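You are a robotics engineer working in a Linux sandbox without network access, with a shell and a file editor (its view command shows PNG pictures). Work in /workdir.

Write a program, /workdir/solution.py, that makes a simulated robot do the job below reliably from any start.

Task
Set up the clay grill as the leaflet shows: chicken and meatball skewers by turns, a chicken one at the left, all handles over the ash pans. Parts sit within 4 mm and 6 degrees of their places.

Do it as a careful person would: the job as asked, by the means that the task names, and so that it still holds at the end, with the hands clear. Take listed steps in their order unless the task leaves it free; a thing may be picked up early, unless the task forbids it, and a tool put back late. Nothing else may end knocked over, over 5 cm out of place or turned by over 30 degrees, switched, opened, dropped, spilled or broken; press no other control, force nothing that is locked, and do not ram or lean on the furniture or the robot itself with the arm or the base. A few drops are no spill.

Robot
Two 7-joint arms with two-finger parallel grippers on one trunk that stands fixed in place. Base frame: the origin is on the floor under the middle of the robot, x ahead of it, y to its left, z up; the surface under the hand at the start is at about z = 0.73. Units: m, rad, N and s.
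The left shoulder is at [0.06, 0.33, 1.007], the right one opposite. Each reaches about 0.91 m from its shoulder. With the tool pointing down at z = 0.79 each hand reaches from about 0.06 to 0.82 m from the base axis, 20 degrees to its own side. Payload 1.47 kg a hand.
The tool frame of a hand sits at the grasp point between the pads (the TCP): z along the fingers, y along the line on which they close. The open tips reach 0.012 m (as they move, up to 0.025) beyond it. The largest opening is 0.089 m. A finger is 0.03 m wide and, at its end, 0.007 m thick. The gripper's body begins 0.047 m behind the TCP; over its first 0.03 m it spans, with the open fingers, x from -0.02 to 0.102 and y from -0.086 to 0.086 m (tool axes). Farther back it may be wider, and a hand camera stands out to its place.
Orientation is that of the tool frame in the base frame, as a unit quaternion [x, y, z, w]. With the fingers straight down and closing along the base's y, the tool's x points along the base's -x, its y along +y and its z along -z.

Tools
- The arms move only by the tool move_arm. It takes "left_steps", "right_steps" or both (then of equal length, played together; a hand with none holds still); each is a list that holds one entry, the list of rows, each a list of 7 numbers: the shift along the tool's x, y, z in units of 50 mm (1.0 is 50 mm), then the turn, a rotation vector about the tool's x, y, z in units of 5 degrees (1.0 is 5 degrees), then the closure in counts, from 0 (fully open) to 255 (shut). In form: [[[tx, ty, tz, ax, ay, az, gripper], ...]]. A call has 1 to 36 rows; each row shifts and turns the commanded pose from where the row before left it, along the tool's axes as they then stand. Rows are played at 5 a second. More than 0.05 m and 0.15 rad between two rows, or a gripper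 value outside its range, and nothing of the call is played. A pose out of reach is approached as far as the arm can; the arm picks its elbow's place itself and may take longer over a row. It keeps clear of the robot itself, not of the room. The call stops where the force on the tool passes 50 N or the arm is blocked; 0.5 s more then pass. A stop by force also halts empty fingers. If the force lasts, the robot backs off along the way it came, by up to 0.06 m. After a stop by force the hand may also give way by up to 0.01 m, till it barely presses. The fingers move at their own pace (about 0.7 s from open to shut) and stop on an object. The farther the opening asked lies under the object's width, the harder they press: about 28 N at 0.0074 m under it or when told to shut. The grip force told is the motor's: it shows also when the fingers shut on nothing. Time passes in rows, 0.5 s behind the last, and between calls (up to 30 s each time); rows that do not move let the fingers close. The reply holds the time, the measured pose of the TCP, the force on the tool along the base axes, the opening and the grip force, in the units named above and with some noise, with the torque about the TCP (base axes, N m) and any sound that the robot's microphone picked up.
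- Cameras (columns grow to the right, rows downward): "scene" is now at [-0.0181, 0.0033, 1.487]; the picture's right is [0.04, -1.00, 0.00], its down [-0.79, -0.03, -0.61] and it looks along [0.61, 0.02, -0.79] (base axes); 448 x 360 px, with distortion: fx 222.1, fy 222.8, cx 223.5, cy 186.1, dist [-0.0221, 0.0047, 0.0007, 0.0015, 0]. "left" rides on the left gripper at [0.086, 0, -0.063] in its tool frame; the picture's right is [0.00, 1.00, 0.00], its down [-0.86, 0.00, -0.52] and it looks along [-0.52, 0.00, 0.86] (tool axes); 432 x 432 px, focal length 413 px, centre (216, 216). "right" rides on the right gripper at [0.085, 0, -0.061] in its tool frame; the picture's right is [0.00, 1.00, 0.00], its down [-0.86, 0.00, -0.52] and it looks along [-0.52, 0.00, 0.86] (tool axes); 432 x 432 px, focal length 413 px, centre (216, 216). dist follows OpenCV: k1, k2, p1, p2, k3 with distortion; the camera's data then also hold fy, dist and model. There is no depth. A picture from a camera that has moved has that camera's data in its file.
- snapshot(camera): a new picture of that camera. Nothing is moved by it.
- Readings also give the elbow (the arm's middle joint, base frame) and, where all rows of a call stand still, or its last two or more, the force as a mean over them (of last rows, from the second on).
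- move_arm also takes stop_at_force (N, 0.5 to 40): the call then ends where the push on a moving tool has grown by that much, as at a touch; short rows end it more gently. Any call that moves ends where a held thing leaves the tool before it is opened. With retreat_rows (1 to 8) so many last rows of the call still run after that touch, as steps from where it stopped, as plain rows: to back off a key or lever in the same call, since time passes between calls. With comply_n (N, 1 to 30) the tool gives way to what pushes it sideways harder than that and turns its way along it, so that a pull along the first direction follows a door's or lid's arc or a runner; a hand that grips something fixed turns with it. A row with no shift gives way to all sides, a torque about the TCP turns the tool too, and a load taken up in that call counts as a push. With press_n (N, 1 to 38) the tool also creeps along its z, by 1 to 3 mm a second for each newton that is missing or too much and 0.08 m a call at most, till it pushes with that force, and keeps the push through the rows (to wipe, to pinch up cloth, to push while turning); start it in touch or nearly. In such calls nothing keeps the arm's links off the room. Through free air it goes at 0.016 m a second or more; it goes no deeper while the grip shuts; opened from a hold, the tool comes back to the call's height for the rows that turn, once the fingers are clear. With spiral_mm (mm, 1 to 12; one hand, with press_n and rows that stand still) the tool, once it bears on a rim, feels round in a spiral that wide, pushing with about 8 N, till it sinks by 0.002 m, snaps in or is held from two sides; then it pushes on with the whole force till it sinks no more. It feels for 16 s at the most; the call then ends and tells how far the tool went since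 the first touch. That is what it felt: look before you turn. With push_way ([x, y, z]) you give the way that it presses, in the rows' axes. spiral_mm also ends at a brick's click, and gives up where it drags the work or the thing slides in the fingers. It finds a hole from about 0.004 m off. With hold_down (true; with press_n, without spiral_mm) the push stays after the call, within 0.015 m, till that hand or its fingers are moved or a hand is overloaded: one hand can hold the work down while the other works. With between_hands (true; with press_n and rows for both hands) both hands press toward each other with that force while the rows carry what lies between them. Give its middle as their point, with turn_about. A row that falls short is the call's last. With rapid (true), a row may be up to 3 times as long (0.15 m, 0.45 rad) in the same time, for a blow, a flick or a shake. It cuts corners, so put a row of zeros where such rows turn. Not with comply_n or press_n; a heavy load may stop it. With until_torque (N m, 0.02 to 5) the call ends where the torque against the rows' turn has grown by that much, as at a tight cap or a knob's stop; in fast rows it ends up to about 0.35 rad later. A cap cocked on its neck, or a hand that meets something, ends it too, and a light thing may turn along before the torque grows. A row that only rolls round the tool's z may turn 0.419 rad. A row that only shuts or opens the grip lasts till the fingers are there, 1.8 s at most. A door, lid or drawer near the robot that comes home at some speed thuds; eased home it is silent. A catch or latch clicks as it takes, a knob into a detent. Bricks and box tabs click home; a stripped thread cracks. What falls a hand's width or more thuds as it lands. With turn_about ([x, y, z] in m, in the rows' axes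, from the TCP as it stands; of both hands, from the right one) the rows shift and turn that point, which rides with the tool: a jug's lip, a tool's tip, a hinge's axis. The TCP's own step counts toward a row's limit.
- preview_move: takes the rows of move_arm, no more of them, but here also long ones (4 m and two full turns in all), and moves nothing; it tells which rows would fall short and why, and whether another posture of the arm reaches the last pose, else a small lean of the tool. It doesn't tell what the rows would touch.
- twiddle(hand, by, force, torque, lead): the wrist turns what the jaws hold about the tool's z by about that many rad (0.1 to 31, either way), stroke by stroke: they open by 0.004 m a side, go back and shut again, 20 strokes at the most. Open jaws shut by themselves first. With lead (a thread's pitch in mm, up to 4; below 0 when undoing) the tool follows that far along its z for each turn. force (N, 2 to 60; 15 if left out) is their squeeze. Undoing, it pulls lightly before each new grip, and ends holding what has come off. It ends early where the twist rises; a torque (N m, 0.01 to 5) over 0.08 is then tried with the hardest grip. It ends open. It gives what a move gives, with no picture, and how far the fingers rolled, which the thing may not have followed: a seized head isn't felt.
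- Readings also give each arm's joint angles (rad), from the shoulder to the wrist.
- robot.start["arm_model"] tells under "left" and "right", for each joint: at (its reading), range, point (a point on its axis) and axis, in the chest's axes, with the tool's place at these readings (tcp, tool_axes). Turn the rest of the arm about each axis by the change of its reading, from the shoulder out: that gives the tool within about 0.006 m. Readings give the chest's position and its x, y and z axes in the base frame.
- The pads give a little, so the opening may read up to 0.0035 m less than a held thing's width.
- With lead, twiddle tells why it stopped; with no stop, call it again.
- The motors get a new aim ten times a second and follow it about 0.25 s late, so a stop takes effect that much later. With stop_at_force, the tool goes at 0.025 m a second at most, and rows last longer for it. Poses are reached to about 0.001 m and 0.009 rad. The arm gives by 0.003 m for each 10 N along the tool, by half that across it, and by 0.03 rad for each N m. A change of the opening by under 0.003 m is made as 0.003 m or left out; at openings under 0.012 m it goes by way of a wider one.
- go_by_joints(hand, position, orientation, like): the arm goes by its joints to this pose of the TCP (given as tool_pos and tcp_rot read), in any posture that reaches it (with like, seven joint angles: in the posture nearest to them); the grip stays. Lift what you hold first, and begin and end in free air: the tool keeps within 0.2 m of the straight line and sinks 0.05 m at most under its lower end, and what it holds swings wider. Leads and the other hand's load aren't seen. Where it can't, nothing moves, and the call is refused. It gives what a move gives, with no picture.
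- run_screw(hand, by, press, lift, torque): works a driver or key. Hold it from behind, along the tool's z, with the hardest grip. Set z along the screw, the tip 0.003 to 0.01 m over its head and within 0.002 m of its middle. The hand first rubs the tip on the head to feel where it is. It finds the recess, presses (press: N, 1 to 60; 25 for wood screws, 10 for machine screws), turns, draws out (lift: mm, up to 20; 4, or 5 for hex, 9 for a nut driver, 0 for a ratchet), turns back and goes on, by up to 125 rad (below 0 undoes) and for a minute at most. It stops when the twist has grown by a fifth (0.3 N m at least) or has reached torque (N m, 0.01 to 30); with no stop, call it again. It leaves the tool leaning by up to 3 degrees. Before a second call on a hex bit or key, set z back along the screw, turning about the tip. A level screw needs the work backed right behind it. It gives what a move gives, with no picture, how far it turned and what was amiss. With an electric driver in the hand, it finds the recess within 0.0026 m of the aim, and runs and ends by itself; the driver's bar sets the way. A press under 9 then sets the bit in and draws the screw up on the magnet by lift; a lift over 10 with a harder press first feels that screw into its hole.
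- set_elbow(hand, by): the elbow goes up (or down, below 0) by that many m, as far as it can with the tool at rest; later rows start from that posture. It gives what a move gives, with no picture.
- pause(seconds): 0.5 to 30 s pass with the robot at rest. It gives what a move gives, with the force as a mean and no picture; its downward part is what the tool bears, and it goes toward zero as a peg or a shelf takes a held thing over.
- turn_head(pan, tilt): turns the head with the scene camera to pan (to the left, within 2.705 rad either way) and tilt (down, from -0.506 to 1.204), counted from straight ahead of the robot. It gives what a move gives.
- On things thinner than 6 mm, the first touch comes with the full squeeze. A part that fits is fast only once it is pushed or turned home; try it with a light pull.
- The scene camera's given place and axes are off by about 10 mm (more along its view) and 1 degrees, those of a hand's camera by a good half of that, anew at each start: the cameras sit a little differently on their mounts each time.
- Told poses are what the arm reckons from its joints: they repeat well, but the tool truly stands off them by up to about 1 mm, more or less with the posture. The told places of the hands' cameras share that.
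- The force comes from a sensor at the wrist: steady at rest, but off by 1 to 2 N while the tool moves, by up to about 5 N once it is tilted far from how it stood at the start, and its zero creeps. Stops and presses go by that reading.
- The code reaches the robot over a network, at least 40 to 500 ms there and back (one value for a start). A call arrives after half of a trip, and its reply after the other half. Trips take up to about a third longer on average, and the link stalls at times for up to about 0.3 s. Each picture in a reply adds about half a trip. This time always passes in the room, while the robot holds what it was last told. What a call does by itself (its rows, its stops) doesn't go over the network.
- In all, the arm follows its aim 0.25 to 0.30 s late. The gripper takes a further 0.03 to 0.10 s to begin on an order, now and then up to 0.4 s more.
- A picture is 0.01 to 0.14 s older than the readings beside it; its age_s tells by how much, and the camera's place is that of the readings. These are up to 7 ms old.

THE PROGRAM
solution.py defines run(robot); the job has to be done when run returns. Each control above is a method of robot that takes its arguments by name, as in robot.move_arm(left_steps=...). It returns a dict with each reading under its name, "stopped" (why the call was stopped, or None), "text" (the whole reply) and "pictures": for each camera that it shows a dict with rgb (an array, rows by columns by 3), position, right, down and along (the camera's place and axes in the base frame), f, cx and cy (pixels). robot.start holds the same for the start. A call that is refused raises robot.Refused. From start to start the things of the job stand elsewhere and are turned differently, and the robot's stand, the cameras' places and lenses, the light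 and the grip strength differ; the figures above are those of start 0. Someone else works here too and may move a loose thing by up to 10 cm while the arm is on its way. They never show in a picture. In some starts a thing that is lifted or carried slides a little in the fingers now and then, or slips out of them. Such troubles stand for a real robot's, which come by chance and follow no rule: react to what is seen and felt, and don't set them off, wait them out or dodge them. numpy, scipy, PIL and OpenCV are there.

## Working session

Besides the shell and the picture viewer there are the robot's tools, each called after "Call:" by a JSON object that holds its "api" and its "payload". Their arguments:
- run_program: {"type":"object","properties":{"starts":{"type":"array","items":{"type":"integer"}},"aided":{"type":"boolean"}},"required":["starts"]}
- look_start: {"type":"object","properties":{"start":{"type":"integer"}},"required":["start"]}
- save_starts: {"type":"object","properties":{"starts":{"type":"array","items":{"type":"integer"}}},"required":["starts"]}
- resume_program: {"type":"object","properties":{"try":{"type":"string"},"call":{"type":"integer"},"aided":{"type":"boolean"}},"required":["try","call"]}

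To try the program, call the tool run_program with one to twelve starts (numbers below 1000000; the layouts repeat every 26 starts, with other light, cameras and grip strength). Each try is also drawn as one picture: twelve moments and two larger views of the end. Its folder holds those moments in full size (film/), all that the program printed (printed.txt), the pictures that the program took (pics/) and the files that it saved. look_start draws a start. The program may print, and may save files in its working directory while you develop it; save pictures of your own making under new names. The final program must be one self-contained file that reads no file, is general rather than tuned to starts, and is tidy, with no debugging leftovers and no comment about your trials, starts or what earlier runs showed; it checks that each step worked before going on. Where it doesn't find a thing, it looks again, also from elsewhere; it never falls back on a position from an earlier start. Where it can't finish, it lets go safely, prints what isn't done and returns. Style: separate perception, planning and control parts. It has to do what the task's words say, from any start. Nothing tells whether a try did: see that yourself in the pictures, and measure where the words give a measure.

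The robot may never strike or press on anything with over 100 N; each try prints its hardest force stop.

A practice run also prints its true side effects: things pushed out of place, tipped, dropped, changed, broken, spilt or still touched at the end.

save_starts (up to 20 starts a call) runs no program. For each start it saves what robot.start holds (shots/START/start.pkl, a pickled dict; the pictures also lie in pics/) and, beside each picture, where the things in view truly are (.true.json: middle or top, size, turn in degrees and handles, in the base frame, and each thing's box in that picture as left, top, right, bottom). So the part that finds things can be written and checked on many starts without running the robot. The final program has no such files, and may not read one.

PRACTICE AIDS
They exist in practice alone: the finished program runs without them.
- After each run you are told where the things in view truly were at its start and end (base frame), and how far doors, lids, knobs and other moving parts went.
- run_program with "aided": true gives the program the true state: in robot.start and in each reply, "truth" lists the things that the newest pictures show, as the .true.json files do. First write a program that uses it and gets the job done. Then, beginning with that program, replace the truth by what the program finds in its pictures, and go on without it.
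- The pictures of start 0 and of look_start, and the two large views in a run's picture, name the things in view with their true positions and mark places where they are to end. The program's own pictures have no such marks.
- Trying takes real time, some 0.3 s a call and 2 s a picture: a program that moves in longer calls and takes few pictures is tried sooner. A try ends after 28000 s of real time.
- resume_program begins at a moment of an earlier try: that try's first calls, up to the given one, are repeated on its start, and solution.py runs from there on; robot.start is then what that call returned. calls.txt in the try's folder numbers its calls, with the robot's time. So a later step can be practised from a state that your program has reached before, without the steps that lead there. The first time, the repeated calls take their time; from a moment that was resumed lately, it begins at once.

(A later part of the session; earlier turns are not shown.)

```bash
cd /workdir; cat src/a_geometry.py src/b_shapes.py
```

```text
"""Sets up a clay grill with two arms, in the order of its leaflet.

Parts of this file: geometry, shapes, perception, planning, control and the job itself.
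Lengths are in mm, angles in degrees and poses are 4 x 4 matrices; only the class Arm and the
class Camera deal with the robot's own units.
"""
from dataclasses import dataclass, replace
from functools import cached_property, lru_cache
from itertools import chain, combinations, islice, product

import cv2
import numpy as np
from scipy.optimize import least_squares
from scipy.spatial import ConvexHull
from scipy.spatial.transform import Rotation

# ------------------------------------------------------------------------------------------------
# Geometry
# ------------------------------------------------------------------------------------------------

inv = np.linalg.inv
norm = np.linalg.norm
UP = np.array([0.0, 0.0, 1.0])


def pose_of(step):
    """The pose (or poses) that a shift and a rotation vector, six numbers in all, lead to."""
    step = np.asarray(step, float)
    pose = np.tile(np.eye(4), step.shape[:-1] + (1, 1))
    pose[..., :3, :3] = Rotation.from_rotvec(step[..., 3:], degrees=True).as_matrix()
    pose[..., :3, 3] = step[..., :3]
    return pose


def step_of(pose):
    """The reverse of pose_of."""
    return np.r_[pose[:3, 3], Rotation.from_matrix(pose[:3, :3]).as_rotvec(degrees=True)]


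def shift(x=0.0, y=0.0, z=0.0):
    return pose_of([x, y, z, 0, 0, 0])


def turn(x=0.0, y=0.0, z=0.0):
    return pose_of([0, 0, 0, x, y, z])


def carry(pose, points):
    return points @ pose[:3, :3].T + pose[:3, 3]


def yaw_of(pose):
    return np.degrees(np.arctan2(pose[1, 0], pose[0, 0]))


def upright(pose):
    return pose[2, 2] > 0.7


def between(start, end, share):
    """The pose at that share of the straight way from start to end."""
    return start @ pose_of(step_of(inv(start) @ end) * share)


def box(xs, ys, zs):
    """The corners of a box; a single number stands for the range from minus to plus that."""
    spans = [(-span, span) if np.isscalar(span) else span for span in (xs, ys, zs)]
    return np.array(list(product(*spans)), float)


def mirrored(*bodies):
    """The bodies and their mirror images across the plane y = 0."""
    return [body * [1, side, 1] for body in bodies for side in (1, -1)]


def hull_planes(corners):
    planes = ConvexHull(corners).equations
    return planes[np.unique(planes.round(4) + 0.0, axis=0, return_index=True)[1]]


def hull_edges(corners, spacing):
    """Points along the edges of a convex body, and the edges' directions there."""
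    planes = hull_planes(corners)
    on_plane = np.abs(corners @ planes[:, :3].T + planes[:, 3]) < 1e-3
    points, directions = [], []
    for i, j in combinations(range(len(corners)), 2):
        if (on_plane[i] & on_plane[j]).sum() >= 2:
            edge = corners[j] - corners[i]
            count = int(np.ceil(norm(edge) / spacing))
            points += [corners[i] + edge * (k + 0.5) / count for k in range(count)]
            directions += [edge / norm(edge)] * count
    return np.array(points), np.array(directions)


class Solid:
    """A union of convex bodies, each given by its corners."""

    def __init__(self, bodies, spacing=4.0):
        self.bodies, self.spacing = bodies, spacing
        planes = [hull_planes(body) for body in bodies]
        most = max(map(len, planes))
        self.planes = np.array([np.resize(p, (most, 4)) for p in planes])
        self.corners = np.vstack(bodies)
        self.low, self.high = self.corners.min(0), self.corners.max(0)

    @cached_property
    def edges(self):
        return [np.vstack(rows) for rows in zip(*(hull_edges(body, self.spacing) for body in self.bodies))]

    @cached_property
    def frame_points(self):
        return np.vstack([self.corners, self.edges[0]])

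    @cached_property
    def inner_points(self):
        return np.vstack([body.mean(0) + share * (body - body.mean(0)) for body in self.bodies for share in (0, 0.4, 0.8)])

    def _heights(self, points):
        return self.planes[..., :3] @ points.T + self.planes[..., 3:]

    def distance(self, points):
        """How far each point is at least from the solid; below zero inside it."""
        return self._heights(points).max(1).min(0)

    def gap_to(self, points, limit):
        """The least distance of the points from the solid, up to that limit."""
        near = ((points > self.low - limit) & (points < self.high + limit)).all(1)
        return min(limit, self.distance(points[near]).min()) if near.any() else limit

    def hides(self, points, eye, swell):
        """Which points the solid, swollen by that much, hides from the eye."""
        start = self._heights(points) - swell
        rate = self._heights(eye[None]) - swell - start
        crossing = -start / np.where(np.abs(rate) < 1e-9, 1e-9, rate)
        enters = np.where(rate < 0, crossing, 0).max(1).clip(0)
        leaves = np.where(rate >= 0, crossing, 1).min(1).clip(None, 1)
        return (enters < leaves).any(0)

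    def creases(self):
        """The edge points and directions that are not buried in the union or flush with it."""
        points, directions = self.edges
        first = np.cross(directions, [0.31, 0.53, 0.79])
        first /= norm(first, axis=1, keepdims=True)
        second = np.cross(directions, first)
        angles = np.linspace(0, 2 * np.pi, 24, endpoint=False)
        filled = np.mean([self.distance(points + 0.2 * (np.cos(a) * first + np.sin(a) * second)) < 0
                          for a in angles], axis=0)
        real = (np.abs(filled - 0.5) > 0.06) & (filled < 0.9)
        return points[real], directions[real]


# ------------------------------------------------------------------------------------------------
# Shapes. Each has its origin on the table as it lies, x away from the robot and z up.
# ------------------------------------------------------------------------------------------------

TABLE_Z, BOARD_Z = 730.0, 738.0
HALF_TURN = (np.eye(4), turn(z=180))


class Shape:
    """What a kind of thing looks like.

    bodies have sharp edges, lumps have none. marks are (colour, weight, xs, ys): rectangles of
    its top view, at the given height, that do or do not show that colour. alike holds the turns
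    that leave it as it was, and rests the poses in which it can lie under the same marks: upright
    or after one of the tumbles. A facing thing has its front toward the robot.
    """

    def __init__(self, name, bodies, marks, height, spacing, lumps=(), alike=HALF_TURN[:1], tumbles=(), facing=False):
        self.name, self.marks, self.height, self.alike = name, marks, height, alike
        self.yaw_span = 120 if facing else 360 / len(alike)
        self.solid = Solid([*bodies, *lumps], spacing)
        self.points, self.directions = Solid(bodies, spacing).creases()
        self.middle = (self.solid.low + self.solid.high) / 2
        self.radius = norm(self.solid.high - self.middle)
        turned = [tumble @ shift(z=-self.middle[2]) for tumble in (np.eye(4), *tumbles)]
        self.rests = [shift(z=-carry(pose, self.solid.corners)[:, 2].min()) @ pose for pose in turned]


def patch(colour, xs, ys, margin=9):
    """Marks for a rectangle of one colour with something else all round it."""
    (x0, y0, _), (x1, y1, _) = box(xs, ys, 0)[[0, -1]]
    around = [((x0 - margin, x0 - 1), ys), ((x1 + 1, x1 + margin), ys),
              (xs, (y0 - margin, y0 - 1)), (xs, (y1 + 1, y1 + margin))]
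    return [(colour, 1, xs, ys)] + [(colour, -0.25, *side) for side in around]


def grill_shape():
    bodies = [box(75, 150, (25, 36)), box((53, 75), 150, (36, 115)), box((-75, -53), 150, (56, 115)),
              box((-75, 53), 26, (36, 56)), box(53, 26, (56, 60)), box(53, 6, (60, 74)),
              box((-75.3, -75), 44.5, (75, 100))]
    bodies += mirrored(box((-75, 53), (108, 150), (36, 56)), box(53, (108, 150), (56, 60)),
                       box(53, (128, 150), (60, 105)), box(39.1, (128, 141), (105, 115)),
                       box(53, (141, 150), (105, 115)), box((-76, -75), (131.4, 151), (0, 102)))
    rim = [((-75, -53), 150), ((53, 75), 150), (53, (-150, -128)), (53, (128, 150))]
    marks = [("wood", 0.25, *side) for side in rim] + [("wood", -0.5, 50, 125)]
    marks += [("wood", -0.25, xs, 150) for xs in ((-90, -78), (78, 90))]
    return Shape("grill", bodies, marks, 115, 5.0, lumps=[box(75, 150, (0, 25))], facing=True)


def pan_shape():
    walls = (3, 18.7)
    nose = np.vstack([box([118.5], 39.7, (0, 18.7)), box([126], 36.7, (2.5, 16))])
    bodies = [box((0, 118.5), 39.7, (0, 3)), box((0, 3.2), 37, walls), box((115.5, 118.5), 37, walls),
              *mirrored(box((0, 118.5), (37, 39.7), walls)), nose,
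              box((-2.5, 0), 45, (0, 24.5)), box((-25, -2.5), 7.8, (4.6, 21.2))]
    marks = patch("steel", (-3, 126), 40) + [("knob", 0.3, (-25, -5), 7), ("knob", -0.3, (128, 148), 7)]
    return Shape("ash pan", bodies, marks, 14, 3.0)


def grate_shape():
    bars = [(11.7, 28.5), (34.7, 45.7), (51.9, 59.5)]
    bodies = [box((-51.5, -40), 59.5, (0, 6)), box((40, 51.5), 59.5, (0, 6)), box(40, 5.5, (0, 6))]
    bodies += mirrored(*(box(40, ys, (0, 6)) for ys in bars), box(45, (17.5, 22.5), (6, 20)))
    return Shape("fire grate", bodies, patch("black", 51.5, 59.5), 6, 3.0, alike=HALF_TURN)


def coal_shape():
    ring = [(16.5 * np.cos(a), 14.3 + 16.5 * np.sin(a)) for a in np.radians(range(0, 360, 60))]
    prism = np.array([(x, y, z) for x in (-25.7, 25.7) for y, z in ring])
    return Shape("charcoal stick", [prism], patch("black", 26, 17), 18, 2.0, alike=HALF_TURN, tumbles=[turn(y=90)])


NOTCHES = (110, 66, 22, -22, -66, -110)


def rail_shape():
    feet = [140, *(y + side * 3.55 for y in NOTCHES for side in (1, -1)), -140]
    tops = [135.3, *(y + side * 7.85 for y in NOTCHES for side in (1, -1)), -135.3]
    teeth = [np.vstack([box(6, feet[i:i + 2], [14]), box(6, tops[i:i + 2], [22])]) for i in range(0, 14, 2)]
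    marks = [("steel", 1, 5, 138)] + [("steel", -0.5, xs, 138) for xs in ((-18, -10), (10, 18))]
    marks += [("steel", -0.15, 6, ys) for ys in ((-155, -143), (143, 155))]
    return Shape("skewer rail", [box(6, 140, (0, 14)), *teeth], marks, 18, 3.0, alike=HALF_TURN,
                 tumbles=[turn(y=90), turn(y=-90)])


SKEWER_AXIS = 8.6


def skewer_shape(name, marks):
    heights = (SKEWER_AXIS - 2, SKEWER_AXIS + 2)
    bodies = [box((-99.6, -70), 4.9, heights), box((-70, 70), 2.05, heights)]
    return Shape(name, bodies, marks, 20, 1.5, lumps=[box(37, 12, (0, 20))], tumbles=[turn(z=180)])


def leaflet_shape():
    wedge = np.array([(x, y, z) for y in (-210, 210) for x, z in ((0, 0), (185, 0), (148, 257))], float)
    marks = [("steel", 1, (2, 30), 205), ("steel", -0.6, (-20, -4), 205)]
    marks += [("steel", -0.2, (2, 30), ys) for ys in ((-240, -220), (220, 240))]
    return Shape("leaflet", [wedge], marks, 10, 6.0, facing=True)


def carton_shape():
    marks = [("tan", 1, (3, 50), (-180, 0)), ("tan", -0.5, (-25, -4), (-180, 0)), ("tan", -0.5, (3, 50), (8, 30))]
    return Shape("carton", [box((0, 120), (-220, 0), (0, 142))], marks, 0, 6.0, facing=True)


GRILL, PAN, GRATE, COAL, RAIL = grill_shape(), pan_shape(), grate_shape(), coal_shape(), rail_shape()
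LEAFLET, CARTON = leaflet_shape(), carton_shape()
BOARD = Shape("board", [box(85, 81.5, (0, 8))], patch("tan", 85, 81), 8, 5.0, alike=HALF_TURN)
MEATBALLS = skewer_shape("meatball skewer", patch("meat", 34, 10))
CHICKEN = skewer_shape("chicken skewer", [("leek", 0.5, (9, 19), 10), ("leek", 0.5, (-19, -9), 10),
                                          ("leek", -0.2, 4, 8), ("leek", -0.2, (25, 35), 8),
                                          ("leek", -0.2, (-35, -25), 8), ("wood", -0.3, 36, 9),
                                          ("leek", -0.3, 30, (15, 24)), ("leek", -0.3, 30, (-24, -15))])
SKEWERS = (CHICKEN, MEATBALLS)

FULL_OPENING = 88.8


def fingertip(opening):
    """How far the fingertips reach beyond the grasp point; the fingers swing on links."""
    return np.sqrt(55 ** 2 - (opening / 2 - 9) ** 2) - 29.9


def finger_bodies(opening):
    half, tip = opening / 2, fingertip(opening)
    pivot = box(14, (half, half + 17), (tip - 52, tip - 42))
    knuckle = box(7, (half + 28, half + 47 + (FULL_OPENING - opening) / 18), (tip - 82, tip - 71))
    return mirrored(box(15.5, (half, half + 7), (tip - 42, tip)), box(9, (half, half + 14), (tip - 42, tip - 9)),
                    np.vstack([pivot, knuckle]))


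@lru_cache(maxsize=None)
def hand_solid(opening):
    """The hand with its camera and flange, in the tool frame and a little larger than it is."""
    def ring(xs, y, z, corner):
        return np.vstack([box(xs, y - corner, [z]), box((xs[0] + corner, xs[1] - corner), y, [z])])

    palm = np.vstack([ring((-22, 31), 46, -45, 6), ring((-25, 33), 55.5, -56, 7), ring((-39, 39), 55, -150, 14)])
    lens = carry(shift(86, 0, -63) @ turn(y=-31), box(16, 16, (-28, 5)))
    stalk = np.vstack([box((80, 100), 6, [-88]), box((30, 44), 6, [-135])])
    flange = np.vstack([ring((-46, 46), 46, z, 22) for z in (-150, -290)])
    return Solid([*finger_bodies(opening), palm, box((-58.5, -30), 22, (-121, -80.5)), lens, stalk, flange])


@dataclass(eq=False)
class Thing:
    """Something on the table; seat is set once a part is in its place."""
    shape: Shape
    pose: np.ndarray
    seat: object = None

    @property
    def middle(self):
        return carry(self.pose, self.shape.middle)

    @property
    def corners(self):
        return carry(self.pose, self.shape.solid.corners)

    @property
    def top(self):
        return self.corners[:, 2].max()

    @property
    def bottom(self):
        return self.corners[:, 2].min()

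    @property
    def yaw(self):
        """Taken from the y axis, which stays level when the thing tumbles."""
        return yaw_of(self.pose @ turn(z=90)) - 90

    @property
    def flat(self):
        """Whether it stands upright on the table or on a board."""
        return self.pose[2, 2] > np.cos(np.radians(4)) and self.pose[2, 3] < BOARD_Z + 4
```

```bash
cd /workdir; cat src/c_perception.py
```

```text
# ------------------------------------------------------------------------------------------------
# Perception
# ------------------------------------------------------------------------------------------------

EDGE_BINS = 8
FAINT_EDGE = 0.045
FEW_POINTS = 30


def soft(value, start, end):
    """Rises from 0 at start to 1 at end."""
    return np.clip((value - start) / (end - start), 0, 1)


def on_edge(misses, strengths):
    return (np.abs(misses) < 1.2) & (strengths > FAINT_EDGE)


def picture_pose(picture):
    pose = shift(*np.array(picture["position"]) * 1000)
    axes = np.array([picture["right"], picture["down"], picture["along"]]).T
    pose[:3, :3] = Rotation.from_matrix(axes).as_matrix()
    return pose


class Camera:
    """A hand camera. mount is its told place in the tool frame, error leads on to its true place."""

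    def __init__(self, picture, tool):
        self.mount = inv(tool) @ picture_pose(picture)
        self.error = np.eye(4)
        self.calibrated = False


class View:
    """One picture of a hand camera, taken with the tool at rest at that position."""

    def __init__(self, picture, camera, position, opening):
        self.camera, self.opening = camera, opening
        self.tool = picture_pose(picture) @ inv(camera.mount)
        self.tool[:3, 3] = position
        self.told = self.tool @ camera.mount
        self.focal = picture["f"]
        self.centre = np.array([picture["cx"], picture["cy"]]) - 0.5
        self.image = cv2.GaussianBlur(np.asarray(picture["rgb"], np.float32), (0, 0), 0.7)
        self.size = np.array(self.image.shape[1::-1])
        self._masks = {}

    @property
    def eye(self):
        return self.told @ self.camera.error

    def project(self, points):
        eye = self.eye
        local = (points - eye[:3, 3]) @ eye[:3, :3]
        return local[..., :2] / np.maximum(local[..., 2:], 1.0) * self.focal + self.centre

    def shows(self, pixels):
        """Which of these pixels lie in the picture and not on the fingers."""
        margin = 7 if self.camera.calibrated else 25
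        if margin not in self._masks:
            mask = np.zeros(self.image.shape[:2], np.uint8)
            for body in finger_bodies(self.opening):
                outline = cv2.convexHull(self.project(carry(self.tool, body)).round().astype(np.int32))
                cv2.fillConvexPoly(mask, outline, 1)
            mask = cv2.dilate(mask, np.ones((2 * margin + 1,) * 2, np.uint8))
            self._masks[margin] = np.pad(mask[4:-4, 4:-4] == 0, 4)
        column, row = np.moveaxis(np.clip(pixels + 0.5, 0, self.size - 1).astype(int), -1, 0)
        return self._masks[margin][row, column]

    @cached_property
    def colours(self):
        """For each colour name, how well each pixel has it. The table's green is the reference."""
        logs = np.log(self.image + 4)
        red, blue, light = logs[..., 0] - logs[..., 1], logs[..., 2] - logs[..., 1], logs.mean(2)
        table = (red < -0.03) & (blue < -0.1) & (light > 3.8)
        if table.sum() < 500:
            table = red < np.percentile(red, 2)
        red, blue, light = (value - np.median(value[table]) for value in (red, blue, light))
        grey = soft(red, 0.03, 0.09) * soft(blue, 0.04, 0.12)
        tan = soft(red, 0.12, 0.19) * soft(blue, 0.16, 0.10)
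        return {"black": soft(light, -0.25, -0.5) * np.maximum(grey, soft(light, -0.8, -1.1)),
                "steel": grey * soft(red, 0.26, 0.2) * soft(light, -0.45, -0.25),
                "knob": soft(red, 0.18, 0.3) * soft(light, -0.3, -0.6),
                "wood": tan * soft(red, 0.34, 0.29) * soft(light, 0.1, 0.3) * soft(blue, -0.2, -0.12),
                "tan": tan * soft(light, -0.45, -0.25),
                "meat": soft(red, 0.4, 0.52),
                "leek": soft(red, 0.18, 0.1) * soft(blue, -0.08, -0.17)}

    @cached_property
    def edge_distances(self):
        """For each direction, how far each pixel is from an edge that runs in it."""
        logs = np.log(cv2.GaussianBlur(self.image, (0, 0), 0.7) + 20)
        along_x, along_y = (cv2.Sobel(logs, cv2.CV_32F, *order) / 4 for order in ((1, 0), (0, 1)))
        strongest = (along_x ** 2 + along_y ** 2).argmax(2)[..., None]
        along_x, along_y = (np.take_along_axis(g, strongest, 2)[..., 0] for g in (along_x, along_y))
        edges = cv2.Canny((along_x * 1000).astype(np.int16), (along_y * 1000).astype(np.int16),
                          700 * FAINT_EDGE, 1400 * FAINT_EDGE, L2gradient=True) > 0
        direction = np.arctan2(along_y, along_x)
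        maps = []
        for angle in np.arange(EDGE_BINS) * np.pi / EDGE_BINS:
            wanted = edges & (np.abs(np.cos(direction - angle)) > 0.93)
            maps.append(cv2.distanceTransform(np.uint8(~wanted), cv2.DIST_L2, 3).clip(0, 255).astype(np.uint8))
        return np.array(maps)

    def outline(self, shape, pose, others):
        """The shape's edge points that this view should show, and their normals in the picture."""
        points = carry(pose, shape.points)
        pixels = self.project(points)
        along = self.project(points + shape.directions @ pose[:3, :3].T) - pixels
        length = norm(along, axis=1)
        scale = self.focal / norm(points - self.eye[:3, 3], axis=1)
        seen = np.flatnonzero(self.shows(pixels) & (length > 0.3 * scale))
        for solid, place, swell in [(shape.solid, pose, -0.15)] + [(t.shape.solid, t.pose, 0.0) for t in others]:
            back = inv(place)
            seen = seen[~solid.hides(carry(back, points[seen]), carry(back, self.eye[:3, 3]), swell)]
        return shape.points[seen], along[seen, ::-1] * [1, -1] / length[seen, None]

    def nearest_edges(self, pixels, normals, reach):
        """How far along its normal the best edge is from each pixel, and how strong it is."""
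        offsets = np.arange(-np.ceil(reach) - 2, np.ceil(reach) + 2.1, 0.5)
        line = pixels[:, None] + offsets[:, None] * normals[:, None]
        tangents = normals[:, None, ::-1] * [1, -1]
        profile = np.mean([cv2.remap(self.image, (line + side * tangents).astype(np.float32), None, cv2.INTER_LINEAR,
                                     borderMode=cv2.BORDER_REPLICATE) for side in (-2, -1, 0, 1, 2)], axis=0)
        slope = np.sqrt(((profile[:, 4:] - profile[:, :-4]) ** 2).mean(2)) / (profile.mean((1, 2))[:, None] + 20)
        before, here, after = slope[:, :-2], slope[:, 1:-1], slope[:, 2:]
        offsets = offsets[3:-3]
        merit = np.where((here >= before) & (here > after), np.sqrt(here) * np.exp(-0.5 * (offsets / reach) ** 2), 0)
        rows, best = np.arange(len(pixels)), merit.argmax(1)
        before, here, after = before[rows, best], here[rows, best], after[rows, best]
        fine = 0.25 * (before - after) / np.minimum(before - 2 * here + after, -1e-9)
        return offsets[best] + fine.clip(-0.5, 0.5), np.where(merit[rows, best] > 0, here, 0)


@dataclass
class Fit:
    """A pose found in pictures.

    match is the share of its edge points that lie on an edge. weakest is that share among the
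    points that fix it in one direction: it is low for a long thing that lies off lengthwise.
    """
    pose: np.ndarray
    match: float
    weakest: float
    points: int

    @property
    def fair(self):
        return self.match > 0.5

    @property
    def firm(self):
        return self.fair and self.weakest > 0.45 and self.points >= FEW_POINTS


def search_pose(shape, frame, guess, spread, views, others):
    """A rough search round the guess, by steps in the given frame; returns the best step."""
    targets = []
    for view in views:
        points, normals = view.outline(shape, guess, others)
        keep = np.unique(np.linspace(0, len(points) - 1, min(len(points), 150)).astype(int))
        bins = np.round(np.arctan2(normals[keep, 1], normals[keep, 0]) / np.pi * EDGE_BINS).astype(int) % EDGE_BINS
        targets.append((view, carry(inv(frame) @ guess, points[keep]), bins))
    random = np.random.default_rng(0)
    best = np.zeros((1, 6))
    for scatter, cap, keep in ((1.0, 8, 30), (0.35, 6, 15), (0.15, 4, 6), (0.06, 3, 1)):
        steps = np.vstack([best, np.resize(best, (700, 6)) + random.normal(size=(700, 6)) * spread * scatter])
        moves = frame @ pose_of(steps)
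        cost, count = np.zeros(len(steps)), 1
        for view, points, bins in targets:
            pixels = view.project(points @ moves[:, :3, :3].transpose(0, 2, 1) + moves[:, None, :3, 3])
            column, row = np.moveaxis(np.clip(pixels + 0.5, 0, view.size - 1).astype(int), -1, 0)
            distances = np.minimum(view.edge_distances[bins, row, column], cap) / cap
            cost += np.where(view.shows(pixels), distances, 0.7).sum(1)
            count += len(points)
        cost = cost / count + 0.004 * ((steps / np.maximum(spread, 1e-6)) ** 2).sum(1)
        best = steps[cost.argsort()[:keep]]
    return best[0]


def locate(shape, guess, views, spread, others=(), frame=None):
    """Fits the shape's edges to the views.

    spread tells how far off the guess may be: three shifts and three turns in the given frame,
    by default the guess's own axes at the shape's middle. others may hide parts of it.
    """
    frame = guess @ shift(*shape.middle) if frame is None else frame
    spread, local = np.array(spread, float), inv(frame) @ guess
    step = search_pose(shape, frame, guess, spread, views, others)
    free = np.flatnonzero(spread)
    nudges = np.eye(6)[free] * 0.01
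    for reach in (4, 3, 2, 1.5, 1.5):
        poses = frame @ pose_of(np.vstack([step, step + nudges])) @ local
        slopes, misses, strengths = [], [], []
        for view in views:
            points, normals = view.outline(shape, poses[0], others)
            if len(points):
                pixels = np.array([view.project(carry(pose, points)) for pose in poses])
                miss, strength = view.nearest_edges(pixels[0], normals, reach)
                slopes.append(((pixels[1:] - pixels[0]) * normals).sum(2).T / 0.01)
                misses.append(miss)
                strengths.append(strength)
        if not slopes:
            return Fit(guess, 0.0, 0.0, 0)
        slopes, misses, strengths = map(np.concatenate, (slopes, misses, strengths))
        trust = soft(strengths, 0.4 * FAINT_EDGE, 4 * FAINT_EDGE) / 2
        change, prior = np.zeros(len(free)), spread[free] ** -2.0
        for _ in range(5):
            weights = trust / (1 + ((misses - slopes @ change) / (reach / 3)) ** 2)
            change = np.linalg.solve(slopes.T * weights @ slopes + np.diag(prior),
                                     slopes.T * weights @ misses - prior * step[free])
        step[free] += change
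    hits = on_edge(misses - slopes @ change, strengths)
    leverage = slopes[:, (free < 3) & (spread[free] >= 1)] ** 2
    weakest = 1 - (~hits @ leverage / (leverage.sum(0) + leverage.max(initial=1e-9))).max(initial=0)
    return Fit(frame @ pose_of(step) @ local, hits.mean(), weakest, len(hits))


def calibrate(camera, views, grill):
    """Finds the camera's true place on the hand from views of the grill; returns the grill's fit."""
    rim = shift(z=100)
    for spread in ((6, 6, 4, 0.6, 0.6, 1.0), (1, 1, 1, 0.3, 0.3, 0.3)):
        fits = [(view, locate(GRILL, grill, [view], spread)) for view in views]
        sightings = [(view.told, inv(view.eye) @ fit.pose @ rim) for view, fit in fits if fit.match > 0.35]
        if len(sightings) < 3:
            return None

        def misfit(unknown):
            error, back = pose_of(unknown[:6]), inv(shift(*unknown[6:9]) @ turn(z=unknown[9]) @ rim)
            gaps = [step_of(back @ told @ error @ seen) / [0.4, 0.4, 0.5, 0.2, 0.2, 0.1] for told, seen in sightings]
            return np.r_[np.ravel(gaps), unknown[:6] / [5, 5, 5, 0.6, 0.6, 0.6], unknown[8] - TABLE_Z]

        start = np.r_[step_of(camera.error), grill[:3, 3], yaw_of(grill)]
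        unknown = least_squares(misfit, start, loss="soft_l1", f_scale=2.0).x
        camera.error, grill = pose_of(unknown[:6]), shift(*unknown[6:9]) @ turn(z=unknown[9])
        camera.calibrated = True
    return locate(GRILL, grill, views, (0.5, 0.5, 0.5, 0, 0, 0.2))


class TopView:
    """The views' colours as seen straight from above, on a level plane."""
    CELL = 3.0
    LOW, HIGH = np.array([240.0, -720.0]), np.array([1080.0, 780.0])

    def __init__(self, views, height, others=()):
        xs, ys = (np.arange(low, high, self.CELL) for low, high in zip(self.LOW, self.HIGH))
        points = np.dstack([*np.meshgrid(xs, ys), np.full((len(ys), len(xs)), height)])
        nearest = np.full(points.shape[:2], np.inf)
        self.colours = {}
        for view in views:
            pixels = view.project(points)
            slant = np.where(view.shows(pixels), norm(points[..., :2] - view.eye[:2, 3], axis=2), np.inf)
            for thing in others:
                outline = cv2.convexHull(view.project(thing.corners).astype(np.int32))
                cover = cv2.fillConvexPoly(np.zeros(view.image.shape[:2], np.uint8), outline, 1)
                slant[cv2.remap(cover, pixels.astype(np.float32), None, cv2.INTER_NEAREST) > 0] = np.inf
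            better = slant < nearest
            nearest[better] = slant[better]
            for name, image in view.colours.items():
                seen = cv2.remap(image.astype(np.float32), pixels.astype(np.float32), None, cv2.INTER_LINEAR)
                self.colours[name] = np.where(better, seen, self.colours.get(name, np.float32(0)))

    def candidates(self, shape, count):
        """The places (x, y, yaw, score) where the shape's marks fit best."""
        reach = max(norm(box(xs, ys, 0), axis=1).max() for _, _, xs, ys in shape.marks)
        half = int(reach / self.CELL) + 2
        stencils = {}
        for colour, weight, xs, ys in shape.marks:
            (x0, y0, _), (x1, y1, _) = box(xs, ys, 0)[[0, -1]] / self.CELL
            cells = np.arange(-half, half + 1)
            cover = np.outer(*(soft(cells, a - 0.5, a + 0.5) * soft(cells, b + 0.5, b - 0.5) for a, b in ((y0, y1), (x0, x1))))
            stencils[colour] = stencils.get(colour, 0) + weight * cover / cover.sum()
        yaws = np.arange(-shape.yaw_span / 2, shape.yaw_span / 2, np.clip(360 / reach, 2.5, 10))
        best = best_yaw = None
        for yaw in yaws:
            spin = cv2.getRotationMatrix2D((half, half), -yaw, 1)
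            score = sum(cv2.filter2D(self.colours[colour], -1, cv2.warpAffine(stencil, spin, stencil.shape),
                                     borderType=cv2.BORDER_CONSTANT) for colour, stencil in stencils.items())
            best_yaw = np.full(score.shape, yaw) if best is None else np.where(score > best, yaw, best_yaw)
            best = score if best is None else np.maximum(score, best)
        found = []
        for _ in range(count):
            row, column = np.unravel_index(best.argmax(), best.shape)
            found.append((*(self.LOW + self.CELL * np.array([column, row])), best_yaw[row, column], best[row, column]))
            cv2.circle(best, (int(column), int(row)), 8, -1, -1)
        return found


def overlap(one, other):
    """Whether two things would take up the same room."""
    points = carry(inv(other.pose) @ one.pose, one.shape.solid.inner_points)
    same_kind = one.shape is other.shape and norm(one.middle - other.middle) < 20
    return same_kind or other.shape.solid.gap_to(points, 0) < -1.5


def opaque(shape, fit, views, others):
    """Whether the fit hides what lies behind it. One that has merely caught on the others' edges does not."""
    back, shown = inv(fit.pose), []
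    for view, other in product(views, others):
        eye = carry(back, view.eye[:3, 3])
        if shape.solid.hides(carry(back @ other.pose, other.shape.points), eye, -1.5).any():
            points, normals = view.outline(other.shape, other.pose, [t for t in others if t is not other])
            hidden = shape.solid.hides(carry(back @ other.pose, points), eye, -1.5)
            if hidden.any():
                misses, strengths = view.nearest_edges(view.project(carry(other.pose, points[hidden])), normals[hidden], 1.5)
                shown += list(on_edge(misses, strengths))
    if DBG: return fit.match, np.mean(shown) if shown else 0, len(shown)
    return len(shown) < FEW_POINTS or np.mean(shown) < fit.match - 0.15
DBG = 0

def find(shape, views, count, known, level=TABLE_Z):
    """Up to count things of that shape which lie at that level and are not among the known ones."""
    higher = [thing for thing in known if thing.top > level + 2]
    tall = [thing for thing in higher if thing.top > level + 40]
    top = TopView(views, level + shape.height, higher)
    fits = []
    for x, y, yaw, score in top.candidates(shape, count + 3):
        if score > 0.25:
            near = sorted(views, key=lambda view: norm(view.eye[:2, 3] - [x, y]))[:4]
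            wide = max(1, shape.radius / 70)
            for rest in filter(upright, shape.rests):
                guess = shift(x, y, level) @ turn(z=yaw) @ rest
                fit = locate(shape, guess, near, (4 * wide, 4 * wide, 0, 0, 0, 6 / wide), tall, frame=guess)
                fits.append((fit.match + score, fit))
    found = []
    for _, fit in sorted(fits, key=lambda pair: -pair[0]):
        thing = Thing(shape, fit.pose)
        if len(found) < count and fit.match > 0.3 and not any(overlap(thing, t) for t in known + found):
            found.append(thing)
    return found


def hunt(shape, views, known):
    """A thing of that shape that may lie anyhow: tipped over, askew or on top of others; or None."""
    twins = [thing for thing in known if thing.shape is shape]
    best, most = None, 0
    for level in TABLE_Z + np.linspace(0, GRILL.solid.high[2], 5):
        for x, y, yaw, _ in TopView(views, level + shape.height, twins).candidates(shape, 3):
            for rest in shape.rests:
                guess = shift(x, y, level) @ turn(z=yaw) @ rest
                fit = locate(shape, guess, views, (10, 10, 10, 10, 10, 10), known)
                thing, merit = Thing(shape, fit.pose), fit.points * (fit.match - 0.4)
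                if fit.firm and merit > most and not any(overlap(thing, other) for other in known) \
                        and opaque(shape, fit, views, known):
                    best, most = thing, merit
    return best
```

```bash
cd /workdir; cat src/d_planning.py
```

```text
# ------------------------------------------------------------------------------------------------
# Planning
# ------------------------------------------------------------------------------------------------

POINT_DOWN = turn(x=180)
WRIST_REACH, WRIST_BACK, WRIST_ASIDE, WRIST_RADIUS = 643.0, 247.0, 76.0, 55.0
RELEASE_PLAY = 7.0
SEAT_SHIFT, SEAT_TURN = 3.0, 4.0
PAD_POINTS = np.array(list(product(np.linspace(-15.5, 15.5, 32), [0], -np.arange(40))))


@dataclass
class Seat:
    """A part's place, and the poses through which it gets there.

    The first two poses of way are in free air, the last is the place. push is the force that ends
    the way. The arm aims beyond the place by overshoot, and may end short of it by slack.
    """
    name: str
    shape: Shape
    way: list
    push: float
    overshoot: float = 0.7
    slack: float = 2.8

    @property
    def pose(self):
        return self.way[-1]

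    @property
    def way_out(self):
        return (self.way[0] - self.pose)[:3, 3]

    def moved(self, before, after=np.eye(4)):
        return replace(self, way=[before @ pose @ after for pose in self.way])

    def nearest(self, pose):
        """Of the poses in which a part fills this seat, the nearest to that one."""
        return min((self.pose @ same for same in self.shape.alike), key=lambda place: norm(place - pose))

    def holds(self, part):
        middle = shift(*self.shape.middle)
        off = step_of(inv(self.nearest(part.pose) @ middle) @ part.pose @ middle)
        return norm(off[:3]) < SEAT_SHIFT and norm(off[3:]) < SEAT_TURN


def leaflet_steps():
    """The seats in the grill's frame, in the leaflet's order."""
    def seat(name, shape, place, push, *offsets):
        way = [shift(*place) @ pose_of(np.r_[offset, np.zeros(6 - len(offset))]) for offset in (*offsets, ())]
        return Seat(name, shape, way, push)

    def pan(name, side):
        slide = seat(name, PAN, (-75, 67 * side, 36.4), 8, (-148, 0, 0), (-132, 0, 0), (-6, 0, 0))
        return replace(slide, overshoot=2.0)

    def grate(name, side):
        """The front edge goes in first; the walls then guide the grate past the rim and the divider."""
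        return seat(name, GRATE, (0, 67 * side, 60), 10, (0, 0, 74), (2.5, -5 * side, 68, 0, -8),
                    (2.5, -5 * side, 57, 0, -8), (-1, -5 * side, 55, 0, -8), (-1, -5 * side, 42, 0, -8),
                    (0, 0.7 * side, 24), (0, 0.7 * side, 9), (0, 0, 4))

    def rail(name, side):
        """The left end slides along the wall into its pocket, then the right end follows."""
        return seat(name, RAIL, (46 * side, 0, 105), 10, (0, 0, 28), (-3 * side, -17, 21, -2.6),
                    (-3 * side, -17, 9.5, -2.6), (0.8 * side, -17, 9.5, -2.6), (0.8 * side, 0.5, 9.5, -2.6),
                    (0.6 * side, 0.5, 3.5))

    steps = [pan("left ash pan", 1), pan("right ash pan", -1), grate("right fire grate", -1), grate("left fire grate", 1)]
    lanes = [side * (67 + y) for side in (1, -1) for y in (0, 40.3, -40.3)]
    steps += [seat(f"charcoal stick {i + 1}", COAL, (0, y, 66.8), 5, (0, 0, 62), (0, 0, 22), (0, 0, 5))
              for i, y in enumerate(lanes)]
    steps += [rail("rear rail", 1), rail("front rail", -1)]
    for first, shape in enumerate(SKEWERS):
        steps += [seat(f"{shape.name} in notch {i + 1}", shape, (0, NOTCHES[i], 121 - SKEWER_AXIS), 3,
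                       (0, 0, 30), (0, 0, 15), (0, 0, 5)) for i in range(first, 6, 2)]
    return steps


def perches():
    """Seats on the front rim, in the grill's frame, for a rail that has fallen on its side.

    The hand lies level to stand it there, holds it by the end that juts out, and draws off forward.
    """
    way = ((-70, 0, 10), (0, 0, 10), (0, 0, 5), (0, 0, 0))
    return [Seat("rim", RAIL, [shift(-64, y, 115) @ shift(*offset) for offset in way], 3) for y in (128, -128)]


def table_seat(shape, pose):
    return Seat("free spot", shape, [shift(z=height) @ pose for height in (34, 20, 8, 0)], 4, slack=14)


@dataclass
class Grasp:
    """The tool's pose in a part's frame as it comes and once it holds, and the room between the fingers."""
    approach: np.ndarray
    hold: np.ndarray
    width: float
    span: float
    cost: float


def pinch(cost, width, yaw, tilt, floor, face, along=0.0, front=None, roll=0.0, skew=0.0):
    """A grasp whose fingers reach down to the height floor.

    The patch of the pads between the two heights of face is centred at along, unless front tells
    where their front edge stands. With roll or skew the hand comes turned about the patch, and the
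    part lines up with the fingers as they shut.
    """
    lean = turn(y=-tilt) @ POINT_DOWN
    pad = carry(lean, PAD_POINTS + UP * fingertip(width))
    height = floor - pad[:, 2].min()
    patch_x = pad[(pad[:, 2] + height > face[0]) & (pad[:, 2] + height < face[1]), 0].mean()
    ahead = along - patch_x if front is None else front - pad[:, 0].max()
    hold = turn(z=yaw) @ shift(ahead, 0, height) @ lean
    pivot = turn(z=yaw) @ shift(ahead + patch_x, 0, np.mean(face))
    span = width / np.cos(np.radians(skew)) + 32 * np.tan(np.radians(abs(skew)))
    cost += abs(roll) / 6 + abs(skew) / 6
    return Grasp(pivot @ turn(z=skew) @ turn(x=roll) @ inv(pivot) @ hold, hold, width, span, cost)


def all_grasps():
    pan = [pinch(tilt / 20, 16, 0, tilt, 2.5, (5, 21), front=-4.8) for tilt in (10, 15, 20, 25, 30, 40)]
    grate = [pinch(abs(tilt - 10) / 20 + abs(along) / 10, 45, 0, tilt, 8.5, (6, 20), along)
             for tilt in (-15, 0, 10, 18, 25, 32, 40, 48) for along in (0, 10, -10, -20)]
    coal = [pinch(abs(tilt) / 20 + floor / 10, 51.5, 90, tilt, floor, (0, 28))
            for tilt in (0, 10, -10, 20, -20) for floor in (10, 13, 16)]
    coal += [pinch(1 + abs(tilt) / 20, 51.5, 90, tilt, 4, (0, 28)) for tilt in (30, -30, 45, -45, 58, -58)]
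    coal += [pinch(abs(tilt) / 30 + abs(along) / 10 + floor / 10, 33, 0, tilt, floor, (13, 16), along, roll=roll, skew=skew)
             for tilt in (-12, 0, 6, 12, 20, 30, 40, 50) for along in (0, 8, -8, 16, -16)
             for roll, floor in ((0, 3), (0, 11), (6, 10), (-6, 10), (12, 8.5), (-12, 8.5))
             for skew in (0, 15, -15, 28, -28) if not skew or (abs(along) < 10 and tilt < 25)]
    rail = [pinch(abs(tilt) / 10 + abs(along) / 12, 12, 90, tilt, 12.5, (0, 22), along, roll=roll)
            for tilt in (0, 8, -8, 16, -16) for along in (0, 44, -44) for roll in (0, 8, -8, 16, -16)]
    fallen = [pinch(abs(tilt) / 10, 22, yaw, tilt, 2.5 + abs(roll) / 3, (0, 12), along, roll=roll)
              for yaw in (90, -90) for tilt in (0, 14, -14) for along in (44, -44) for roll in (0, 8, -8)]
    back = inv(RAIL.rests[1])
    rail += [replace(grasp, approach=back @ grasp.approach, hold=back @ grasp.hold) for grasp in fallen]
    skewer = [pinch(tilt / 20, 10, 0, tilt, 3 + abs(roll) / 6, (6.6, 10.6), -89, -79 if tilt < 15 else None, roll)
              for tilt in (0, 10, 22, 34, 45) for roll in (0, 7, -7, 14, -14)]
    families = {PAN: pan, GRATE: grate, COAL: coal, RAIL: rail, CHICKEN: skewer, MEATBALLS: skewer}
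    return {shape: sorted(grasps, key=lambda grasp: grasp.cost) for shape, grasps in families.items()}


GRASPS = all_grasps()


def stance_of(tool):
    """A tool pose as position, lean about x and y, and yaw. The arm can move straight in these."""
    axis = np.cross(-UP, tool[:3, 2])
    lean = axis / max(norm(axis), 1e-9) * np.degrees(np.arccos(np.clip(-tool[2, 2], -1, 1)))
    return np.r_[tool[:3, 3], lean[:2], yaw_of(turn(*-lean) @ tool)]


def tool_at(stance):
    return pose_of([*stance[:5], 0]) @ turn(z=stance[5]) @ POINT_DOWN


def clearance(solid, pose, things, limit, floor=-2.0):
    """How far the solid at that pose stays from the things, up to the limit; -1 if it is under the floor."""
    points = carry(pose, solid.frame_points)
    low, high = points.min(0) - limit, points.max(0) + limit
    gap = limit if points[:, 2].min() > TABLE_Z + floor else -1.0
    for thing in things:
        other = thing.shape.solid
        corners = thing.corners
        if gap > 0 and (corners.min(0) < high).all() and (corners.max(0) > low).all():
            gap = min(other.gap_to(carry(inv(thing.pose), points), gap), solid.gap_to(carry(inv(pose), corners), gap))
    return gap


@dataclass
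class Pickup:
    """A way to take hold of a thing: the tool's pose in its frame before and after the fingers shut."""
    approach: np.ndarray
    hold: np.ndarray
    width: float
    opening: float
    cost: float


@dataclass
class Transfer:
    pickup: Pickup
    goal: Seat
    cost: float


class Planner:
    """Finds poses and ways that one arm can reach and that keep clear of the things."""

    def __init__(self, shoulder, things):
        self.shoulder, self.things = shoulder, things

    def wrist(self, tool):
        axis = tool[:3, 2]
        flange = tool[:3, 3] - WRIST_BACK * axis
        aside = (self.shoulder - flange) - (self.shoulder - flange) @ axis * axis
        return flange + WRIST_ASIDE * aside / max(norm(aside), 1.0)

    def overreach(self, tool):
        return norm(self.wrist(tool) - self.shoulder) - WRIST_REACH

    def bearing(self, point):
        return np.degrees(np.arctan2(*(point - self.shoulder)[1::-1]))

    def twist(self, tool):
        return abs(stance_of(tool)[5] - self.bearing(tool[:3, 3]))

    def room(self, tool, opening, limit, leave_out=None):
        """The clearance of the hand and the wrist at that pose; -1 if it is out of reach."""
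        if self.overreach(tool) > 0 or self.twist(tool) > 140:
            return -1.0
        things = [thing for thing in self.things if thing is not leave_out]
        wrist = self.wrist(tool)
        forearm = np.linspace(wrist, wrist + 0.25 * (self.shoulder - wrist), 5)
        gaps = [thing.shape.solid.gap_to(carry(inv(thing.pose), forearm), WRIST_RADIUS + limit) for thing in things]
        gap = min([wrist[2] - TABLE_Z, *gaps]) - WRIST_RADIUS
        return min(gap, clearance(hand_solid(round(opening)), tool, things, limit, floor=1.4))

    def _strain(self, tool, gap):
        return (self.twist(tool) / 100) ** 2 + soft(self.overreach(tool), -25, 0) + 3 * soft(gap, 7, 0) ** 2

    def _passage(self, tool, offset, opening, thing):
        """The least clearance on the straight way from the tool's pose to that offset."""
        gap = 7.0
        for share in (0, 0.3, 0.6, 1):
            if gap > 0:
                gap = min(gap, self.room(shift(*offset * share) @ tool, opening, gap, thing))
        return gap

    def pickups(self, thing):
        """The best ways to take hold of the thing where it lies, for each width of grasp."""
        found = []
        for grasp, same in product(GRASPS[thing.shape], thing.shape.alike):
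            tool = thing.pose @ same @ grasp.approach
            better = sum(pickup.width == grasp.width and pickup.cost < grasp.cost + 1.5 for pickup in found)
            if better >= 16 or tool[2, 2] > -0.45:
                continue
            for play, cost in ((16, 0.0), (8, 0.7)):
                gap = self._passage(tool, UP * 45, grasp.span + play, thing)
                if gap > 1.5:
                    cost += grasp.cost + self._strain(tool, gap)
                    found.append(Pickup(same @ grasp.approach, same @ grasp.hold, grasp.width, grasp.span + play, cost))
                if gap > 4 or self.overreach(tool) > 0:
                    break
        return sorted(found, key=lambda pickup: pickup.cost)

    def transfer(self, thing, seat, pickups=None):
        """The best way to take the thing to the seat in one grasp, or None."""
        best = None
        for pickup in self.pickups(thing) if pickups is None else pickups:
            if best and pickup.cost > best.cost:
                break
            for same in thing.shape.alike:
                tool = seat.pose @ same @ pickup.hold
                gap = self._passage(tool, seat.way_out, pickup.width + RELEASE_PLAY, thing)
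                cost = pickup.cost + self._strain(tool, gap)
                if gap > 1.0 and (best is None or cost < best.cost):
                    best = Transfer(pickup, seat.moved(np.eye(4), same), cost)
        return best

    def free_spots(self, thing, yaw, toward):
        """Poses on the table with room round the thing, the nearest to it and to that point first."""
        others = [other for other in self.things if other is not thing]
        spots = [np.array([x, y, TABLE_Z]) for x in range(390, 730, 30) for y in range(-510, 540, 30)]
        for spot in sorted(spots, key=lambda spot: norm(spot - thing.middle) + norm(spot - toward) / 2):
            pose = shift(*spot) @ turn(z=yaw) @ shift(*-thing.shape.middle[:2])
            if clearance(thing.shape.solid, pose, others, 45) >= 45:
                yield pose

    def free_spot(self, thing, load_pose, width):
        """A seat on the table for the thing that the hand holds."""
        for pose, rest in product(self.free_spots(thing, thing.yaw, self.shoulder), thing.shape.rests):
            if self.room(pose @ rest @ inv(load_pose), width + RELEASE_PLAY, 7, thing) > 1:
                return table_seat(thing.shape, pose @ rest)
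        return None

    def staging(self, thing, seat, finishers, stops=()):
        """A way to put the thing where one of the finishers can take it on: at a stop, or else on the table."""
        pickups = self.pickups(thing)
        others = [other for other in self.things if other is not thing]
        spots = islice(self.free_spots(thing, yaw_of(seat.pose), seat.pose[:3, 3]), 40 if pickups else 0)
        far_first = sorted(stops, key=lambda stop: -norm(stop.pose[:3, 3] - self.shoulder))
        for stop in chain(far_first, (table_seat(thing.shape, pose) for pose in spots)):
            plan = self.transfer(thing, stop, pickups[:8])
            staged = Thing(thing.shape, stop.pose)
            if plan and any(Planner(other.shoulder, others).transfer(staged, seat) for other in finishers):
                return plan
        return None

    def shove(self, thing):
        """The first and last pose of shut fingers that push the thing to where it can be taken, or None."""
        ways = [turn(z=thing.yaw + heading)[:3, 0] for heading in (0, 90, 180, 270)]
        for distance, forward in sorted(((self._way_to_open(thing, way), way) for way in ways), key=lambda pair: pair[0]):
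            for tool in self._behind(thing, forward) if distance < np.inf else ():
                poses = [shift(*forward * gone) @ tool for gone in np.linspace(0, distance + 4, 5)]
                if all(self._passage(pose, UP * 45, 0, thing) > 1.5 for pose in poses):
                    return tool, poses[-1]
        return None

    def _way_to_open(self, thing, forward):
        """How far the thing has to slide that way before it can be taken."""
        others = [other for other in self.things if other is not thing]
        blocks = [other for other in others if other.top > thing.bottom + 1]
        for gone in range(20, 180, 20):
            pose = shift(*forward * gone) @ thing.pose
            if clearance(thing.shape.solid, pose, blocks, 2) < 2:
                break
            if gone % 40 == 0 and Planner(self.shoulder, others).pickups(Thing(thing.shape, pose)):
                return gone
        return np.inf

    def _behind(self, thing, forward):
        """Poses of the shut hand with its fingertips just behind the thing, the most central and upright first."""
        aside, height = np.cross(UP, forward), thing.top - thing.bottom
        reach, half_width = (((thing.middle - thing.corners) @ way).max() for way in (forward, aside))
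        leans = sorted(product((0, 8, -8, 17, -17, 30, -30), repeat=2), key=norm) + [(0, -42), (42, 0), (-42, 0)]
        shares = (0, 0.2, -0.2, 0.5, -0.5, 0.8, -0.8)
        for share, floor, lean, yaw in product(shares, (3, 0.65 * height), leans, (0, 90, -90)):
            tool = tool_at([0, 0, 0, *lean, thing.yaw + yaw])
            hand = carry(tool, hand_solid(0).frame_points)
            tip = carry(tool, UP * fingertip(0))
            front = ((hand[hand[:, 2] < hand[:, 2].min() + height - floor] - tip) @ forward).max()
            place = thing.middle - tip - forward * (reach + 4 + front) + aside * share * half_width
            tool = shift(*place[:2], thing.bottom + floor - hand[:, 2].min()) @ tool
            if self.room(tool, 0, 1) > 0:
                yield tool

    def viewpoint(self, camera, point, distances, stances):
        """A pose from which the camera sees the point; stances are (lean x, lean y, yaw) to try."""
        mount = camera.mount @ camera.error
        blinds = [thing for thing in self.things if thing.shape is LEAFLET]
        for stance, distance in product(stances, distances):
            tool = tool_at([0, 0, 0, *stance])
            tool = shift(*point - carry(tool @ mount, UP * distance)) @ tool
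            lens = (tool @ mount)[:3, 3]
            hidden = any(t.shape.solid.hides(carry(inv(t.pose), point[None]), carry(inv(t.pose), lens), 0)[0] for t in blinds)
            if not hidden and self.room(tool, FULL_OPENING, 12) >= 12:
                return tool
        return None

    def leaning(self, point, lean, yaw):
        """The stance with that yaw whose fingers lean away from the shoulder."""
        bearing = np.radians(self.bearing(point))
        return lean * np.sin(bearing), -lean * np.cos(bearing), yaw

    def in_reach(self, tool, spare=0.0):
        """The pose, drawn toward the shoulder as far as is needed to reach it."""
        for _ in range(3):
            inward = (self.shoulder - self.wrist(tool)) * [1, 1, 0]
            tool = shift(*inward / norm(inward) * max(0, self.overreach(tool) + spare)) @ tool
        return tool

    def line(self, start, end, shares):
        first, last = stance_of(start), stance_of(end)
        return [self.in_reach(tool_at(first + (last - first) * share)) for share in shares]

    def route(self, start, goal, opening, load=None, load_pose=None):
        """Corner poses from start to goal. load is a held thing, at load_pose in the tool frame."""
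        others = [thing for thing in self.things if thing is not load]

        def gap(tool):
            hand = self.room(self.in_reach(tool, 0.3), opening, 15, load)
            return min(hand, clearance(load.shape.solid, tool @ load_pose, others, 15)) if load and hand > 0 else hand

        wanted = [np.clip(gap(end) - 1.5, 0.2, 12) for end in (start, goal)]
        best, best_margin = None, -np.inf
        for back, height in product((0, 70), (0, 90, 130, 170, 210, 260, 320)):
            corners = [start, *(self.in_reach(shift(-back, 0, max(0, TABLE_Z + height - end[2, 3])) @ end)
                                for end in (start, goal)), goal]
            margin = np.inf
            for first, last in zip(corners, corners[1:]):
                count = int(way_length(first, last, 14, 5)) + 1
                for tool in self.line(first, last, (np.arange(count) + 0.5) / count):
                    aside = [norm((tool - end)[:2, 3]) + way_length(tool, end, np.inf, 0.5) for end in (start, goal)]
                    margin = min(margin, gap(tool) - min(12, *(w + 0.3 * a for w, a in zip(wanted, aside))))
                    if margin < min(0, best_margin):
                        break
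            if margin > best_margin:
                best, best_margin = corners[1:], margin
            if margin >= 0:
                break
        return best


def way_length(start, end, unit_shift, unit_turn):
    """The way between two tool poses in steps of that shift or that turn, whichever takes more."""
    change = stance_of(end) - stance_of(start)
    return max(norm(change[:3]) / unit_shift, norm(change[3:]) / unit_turn)
```

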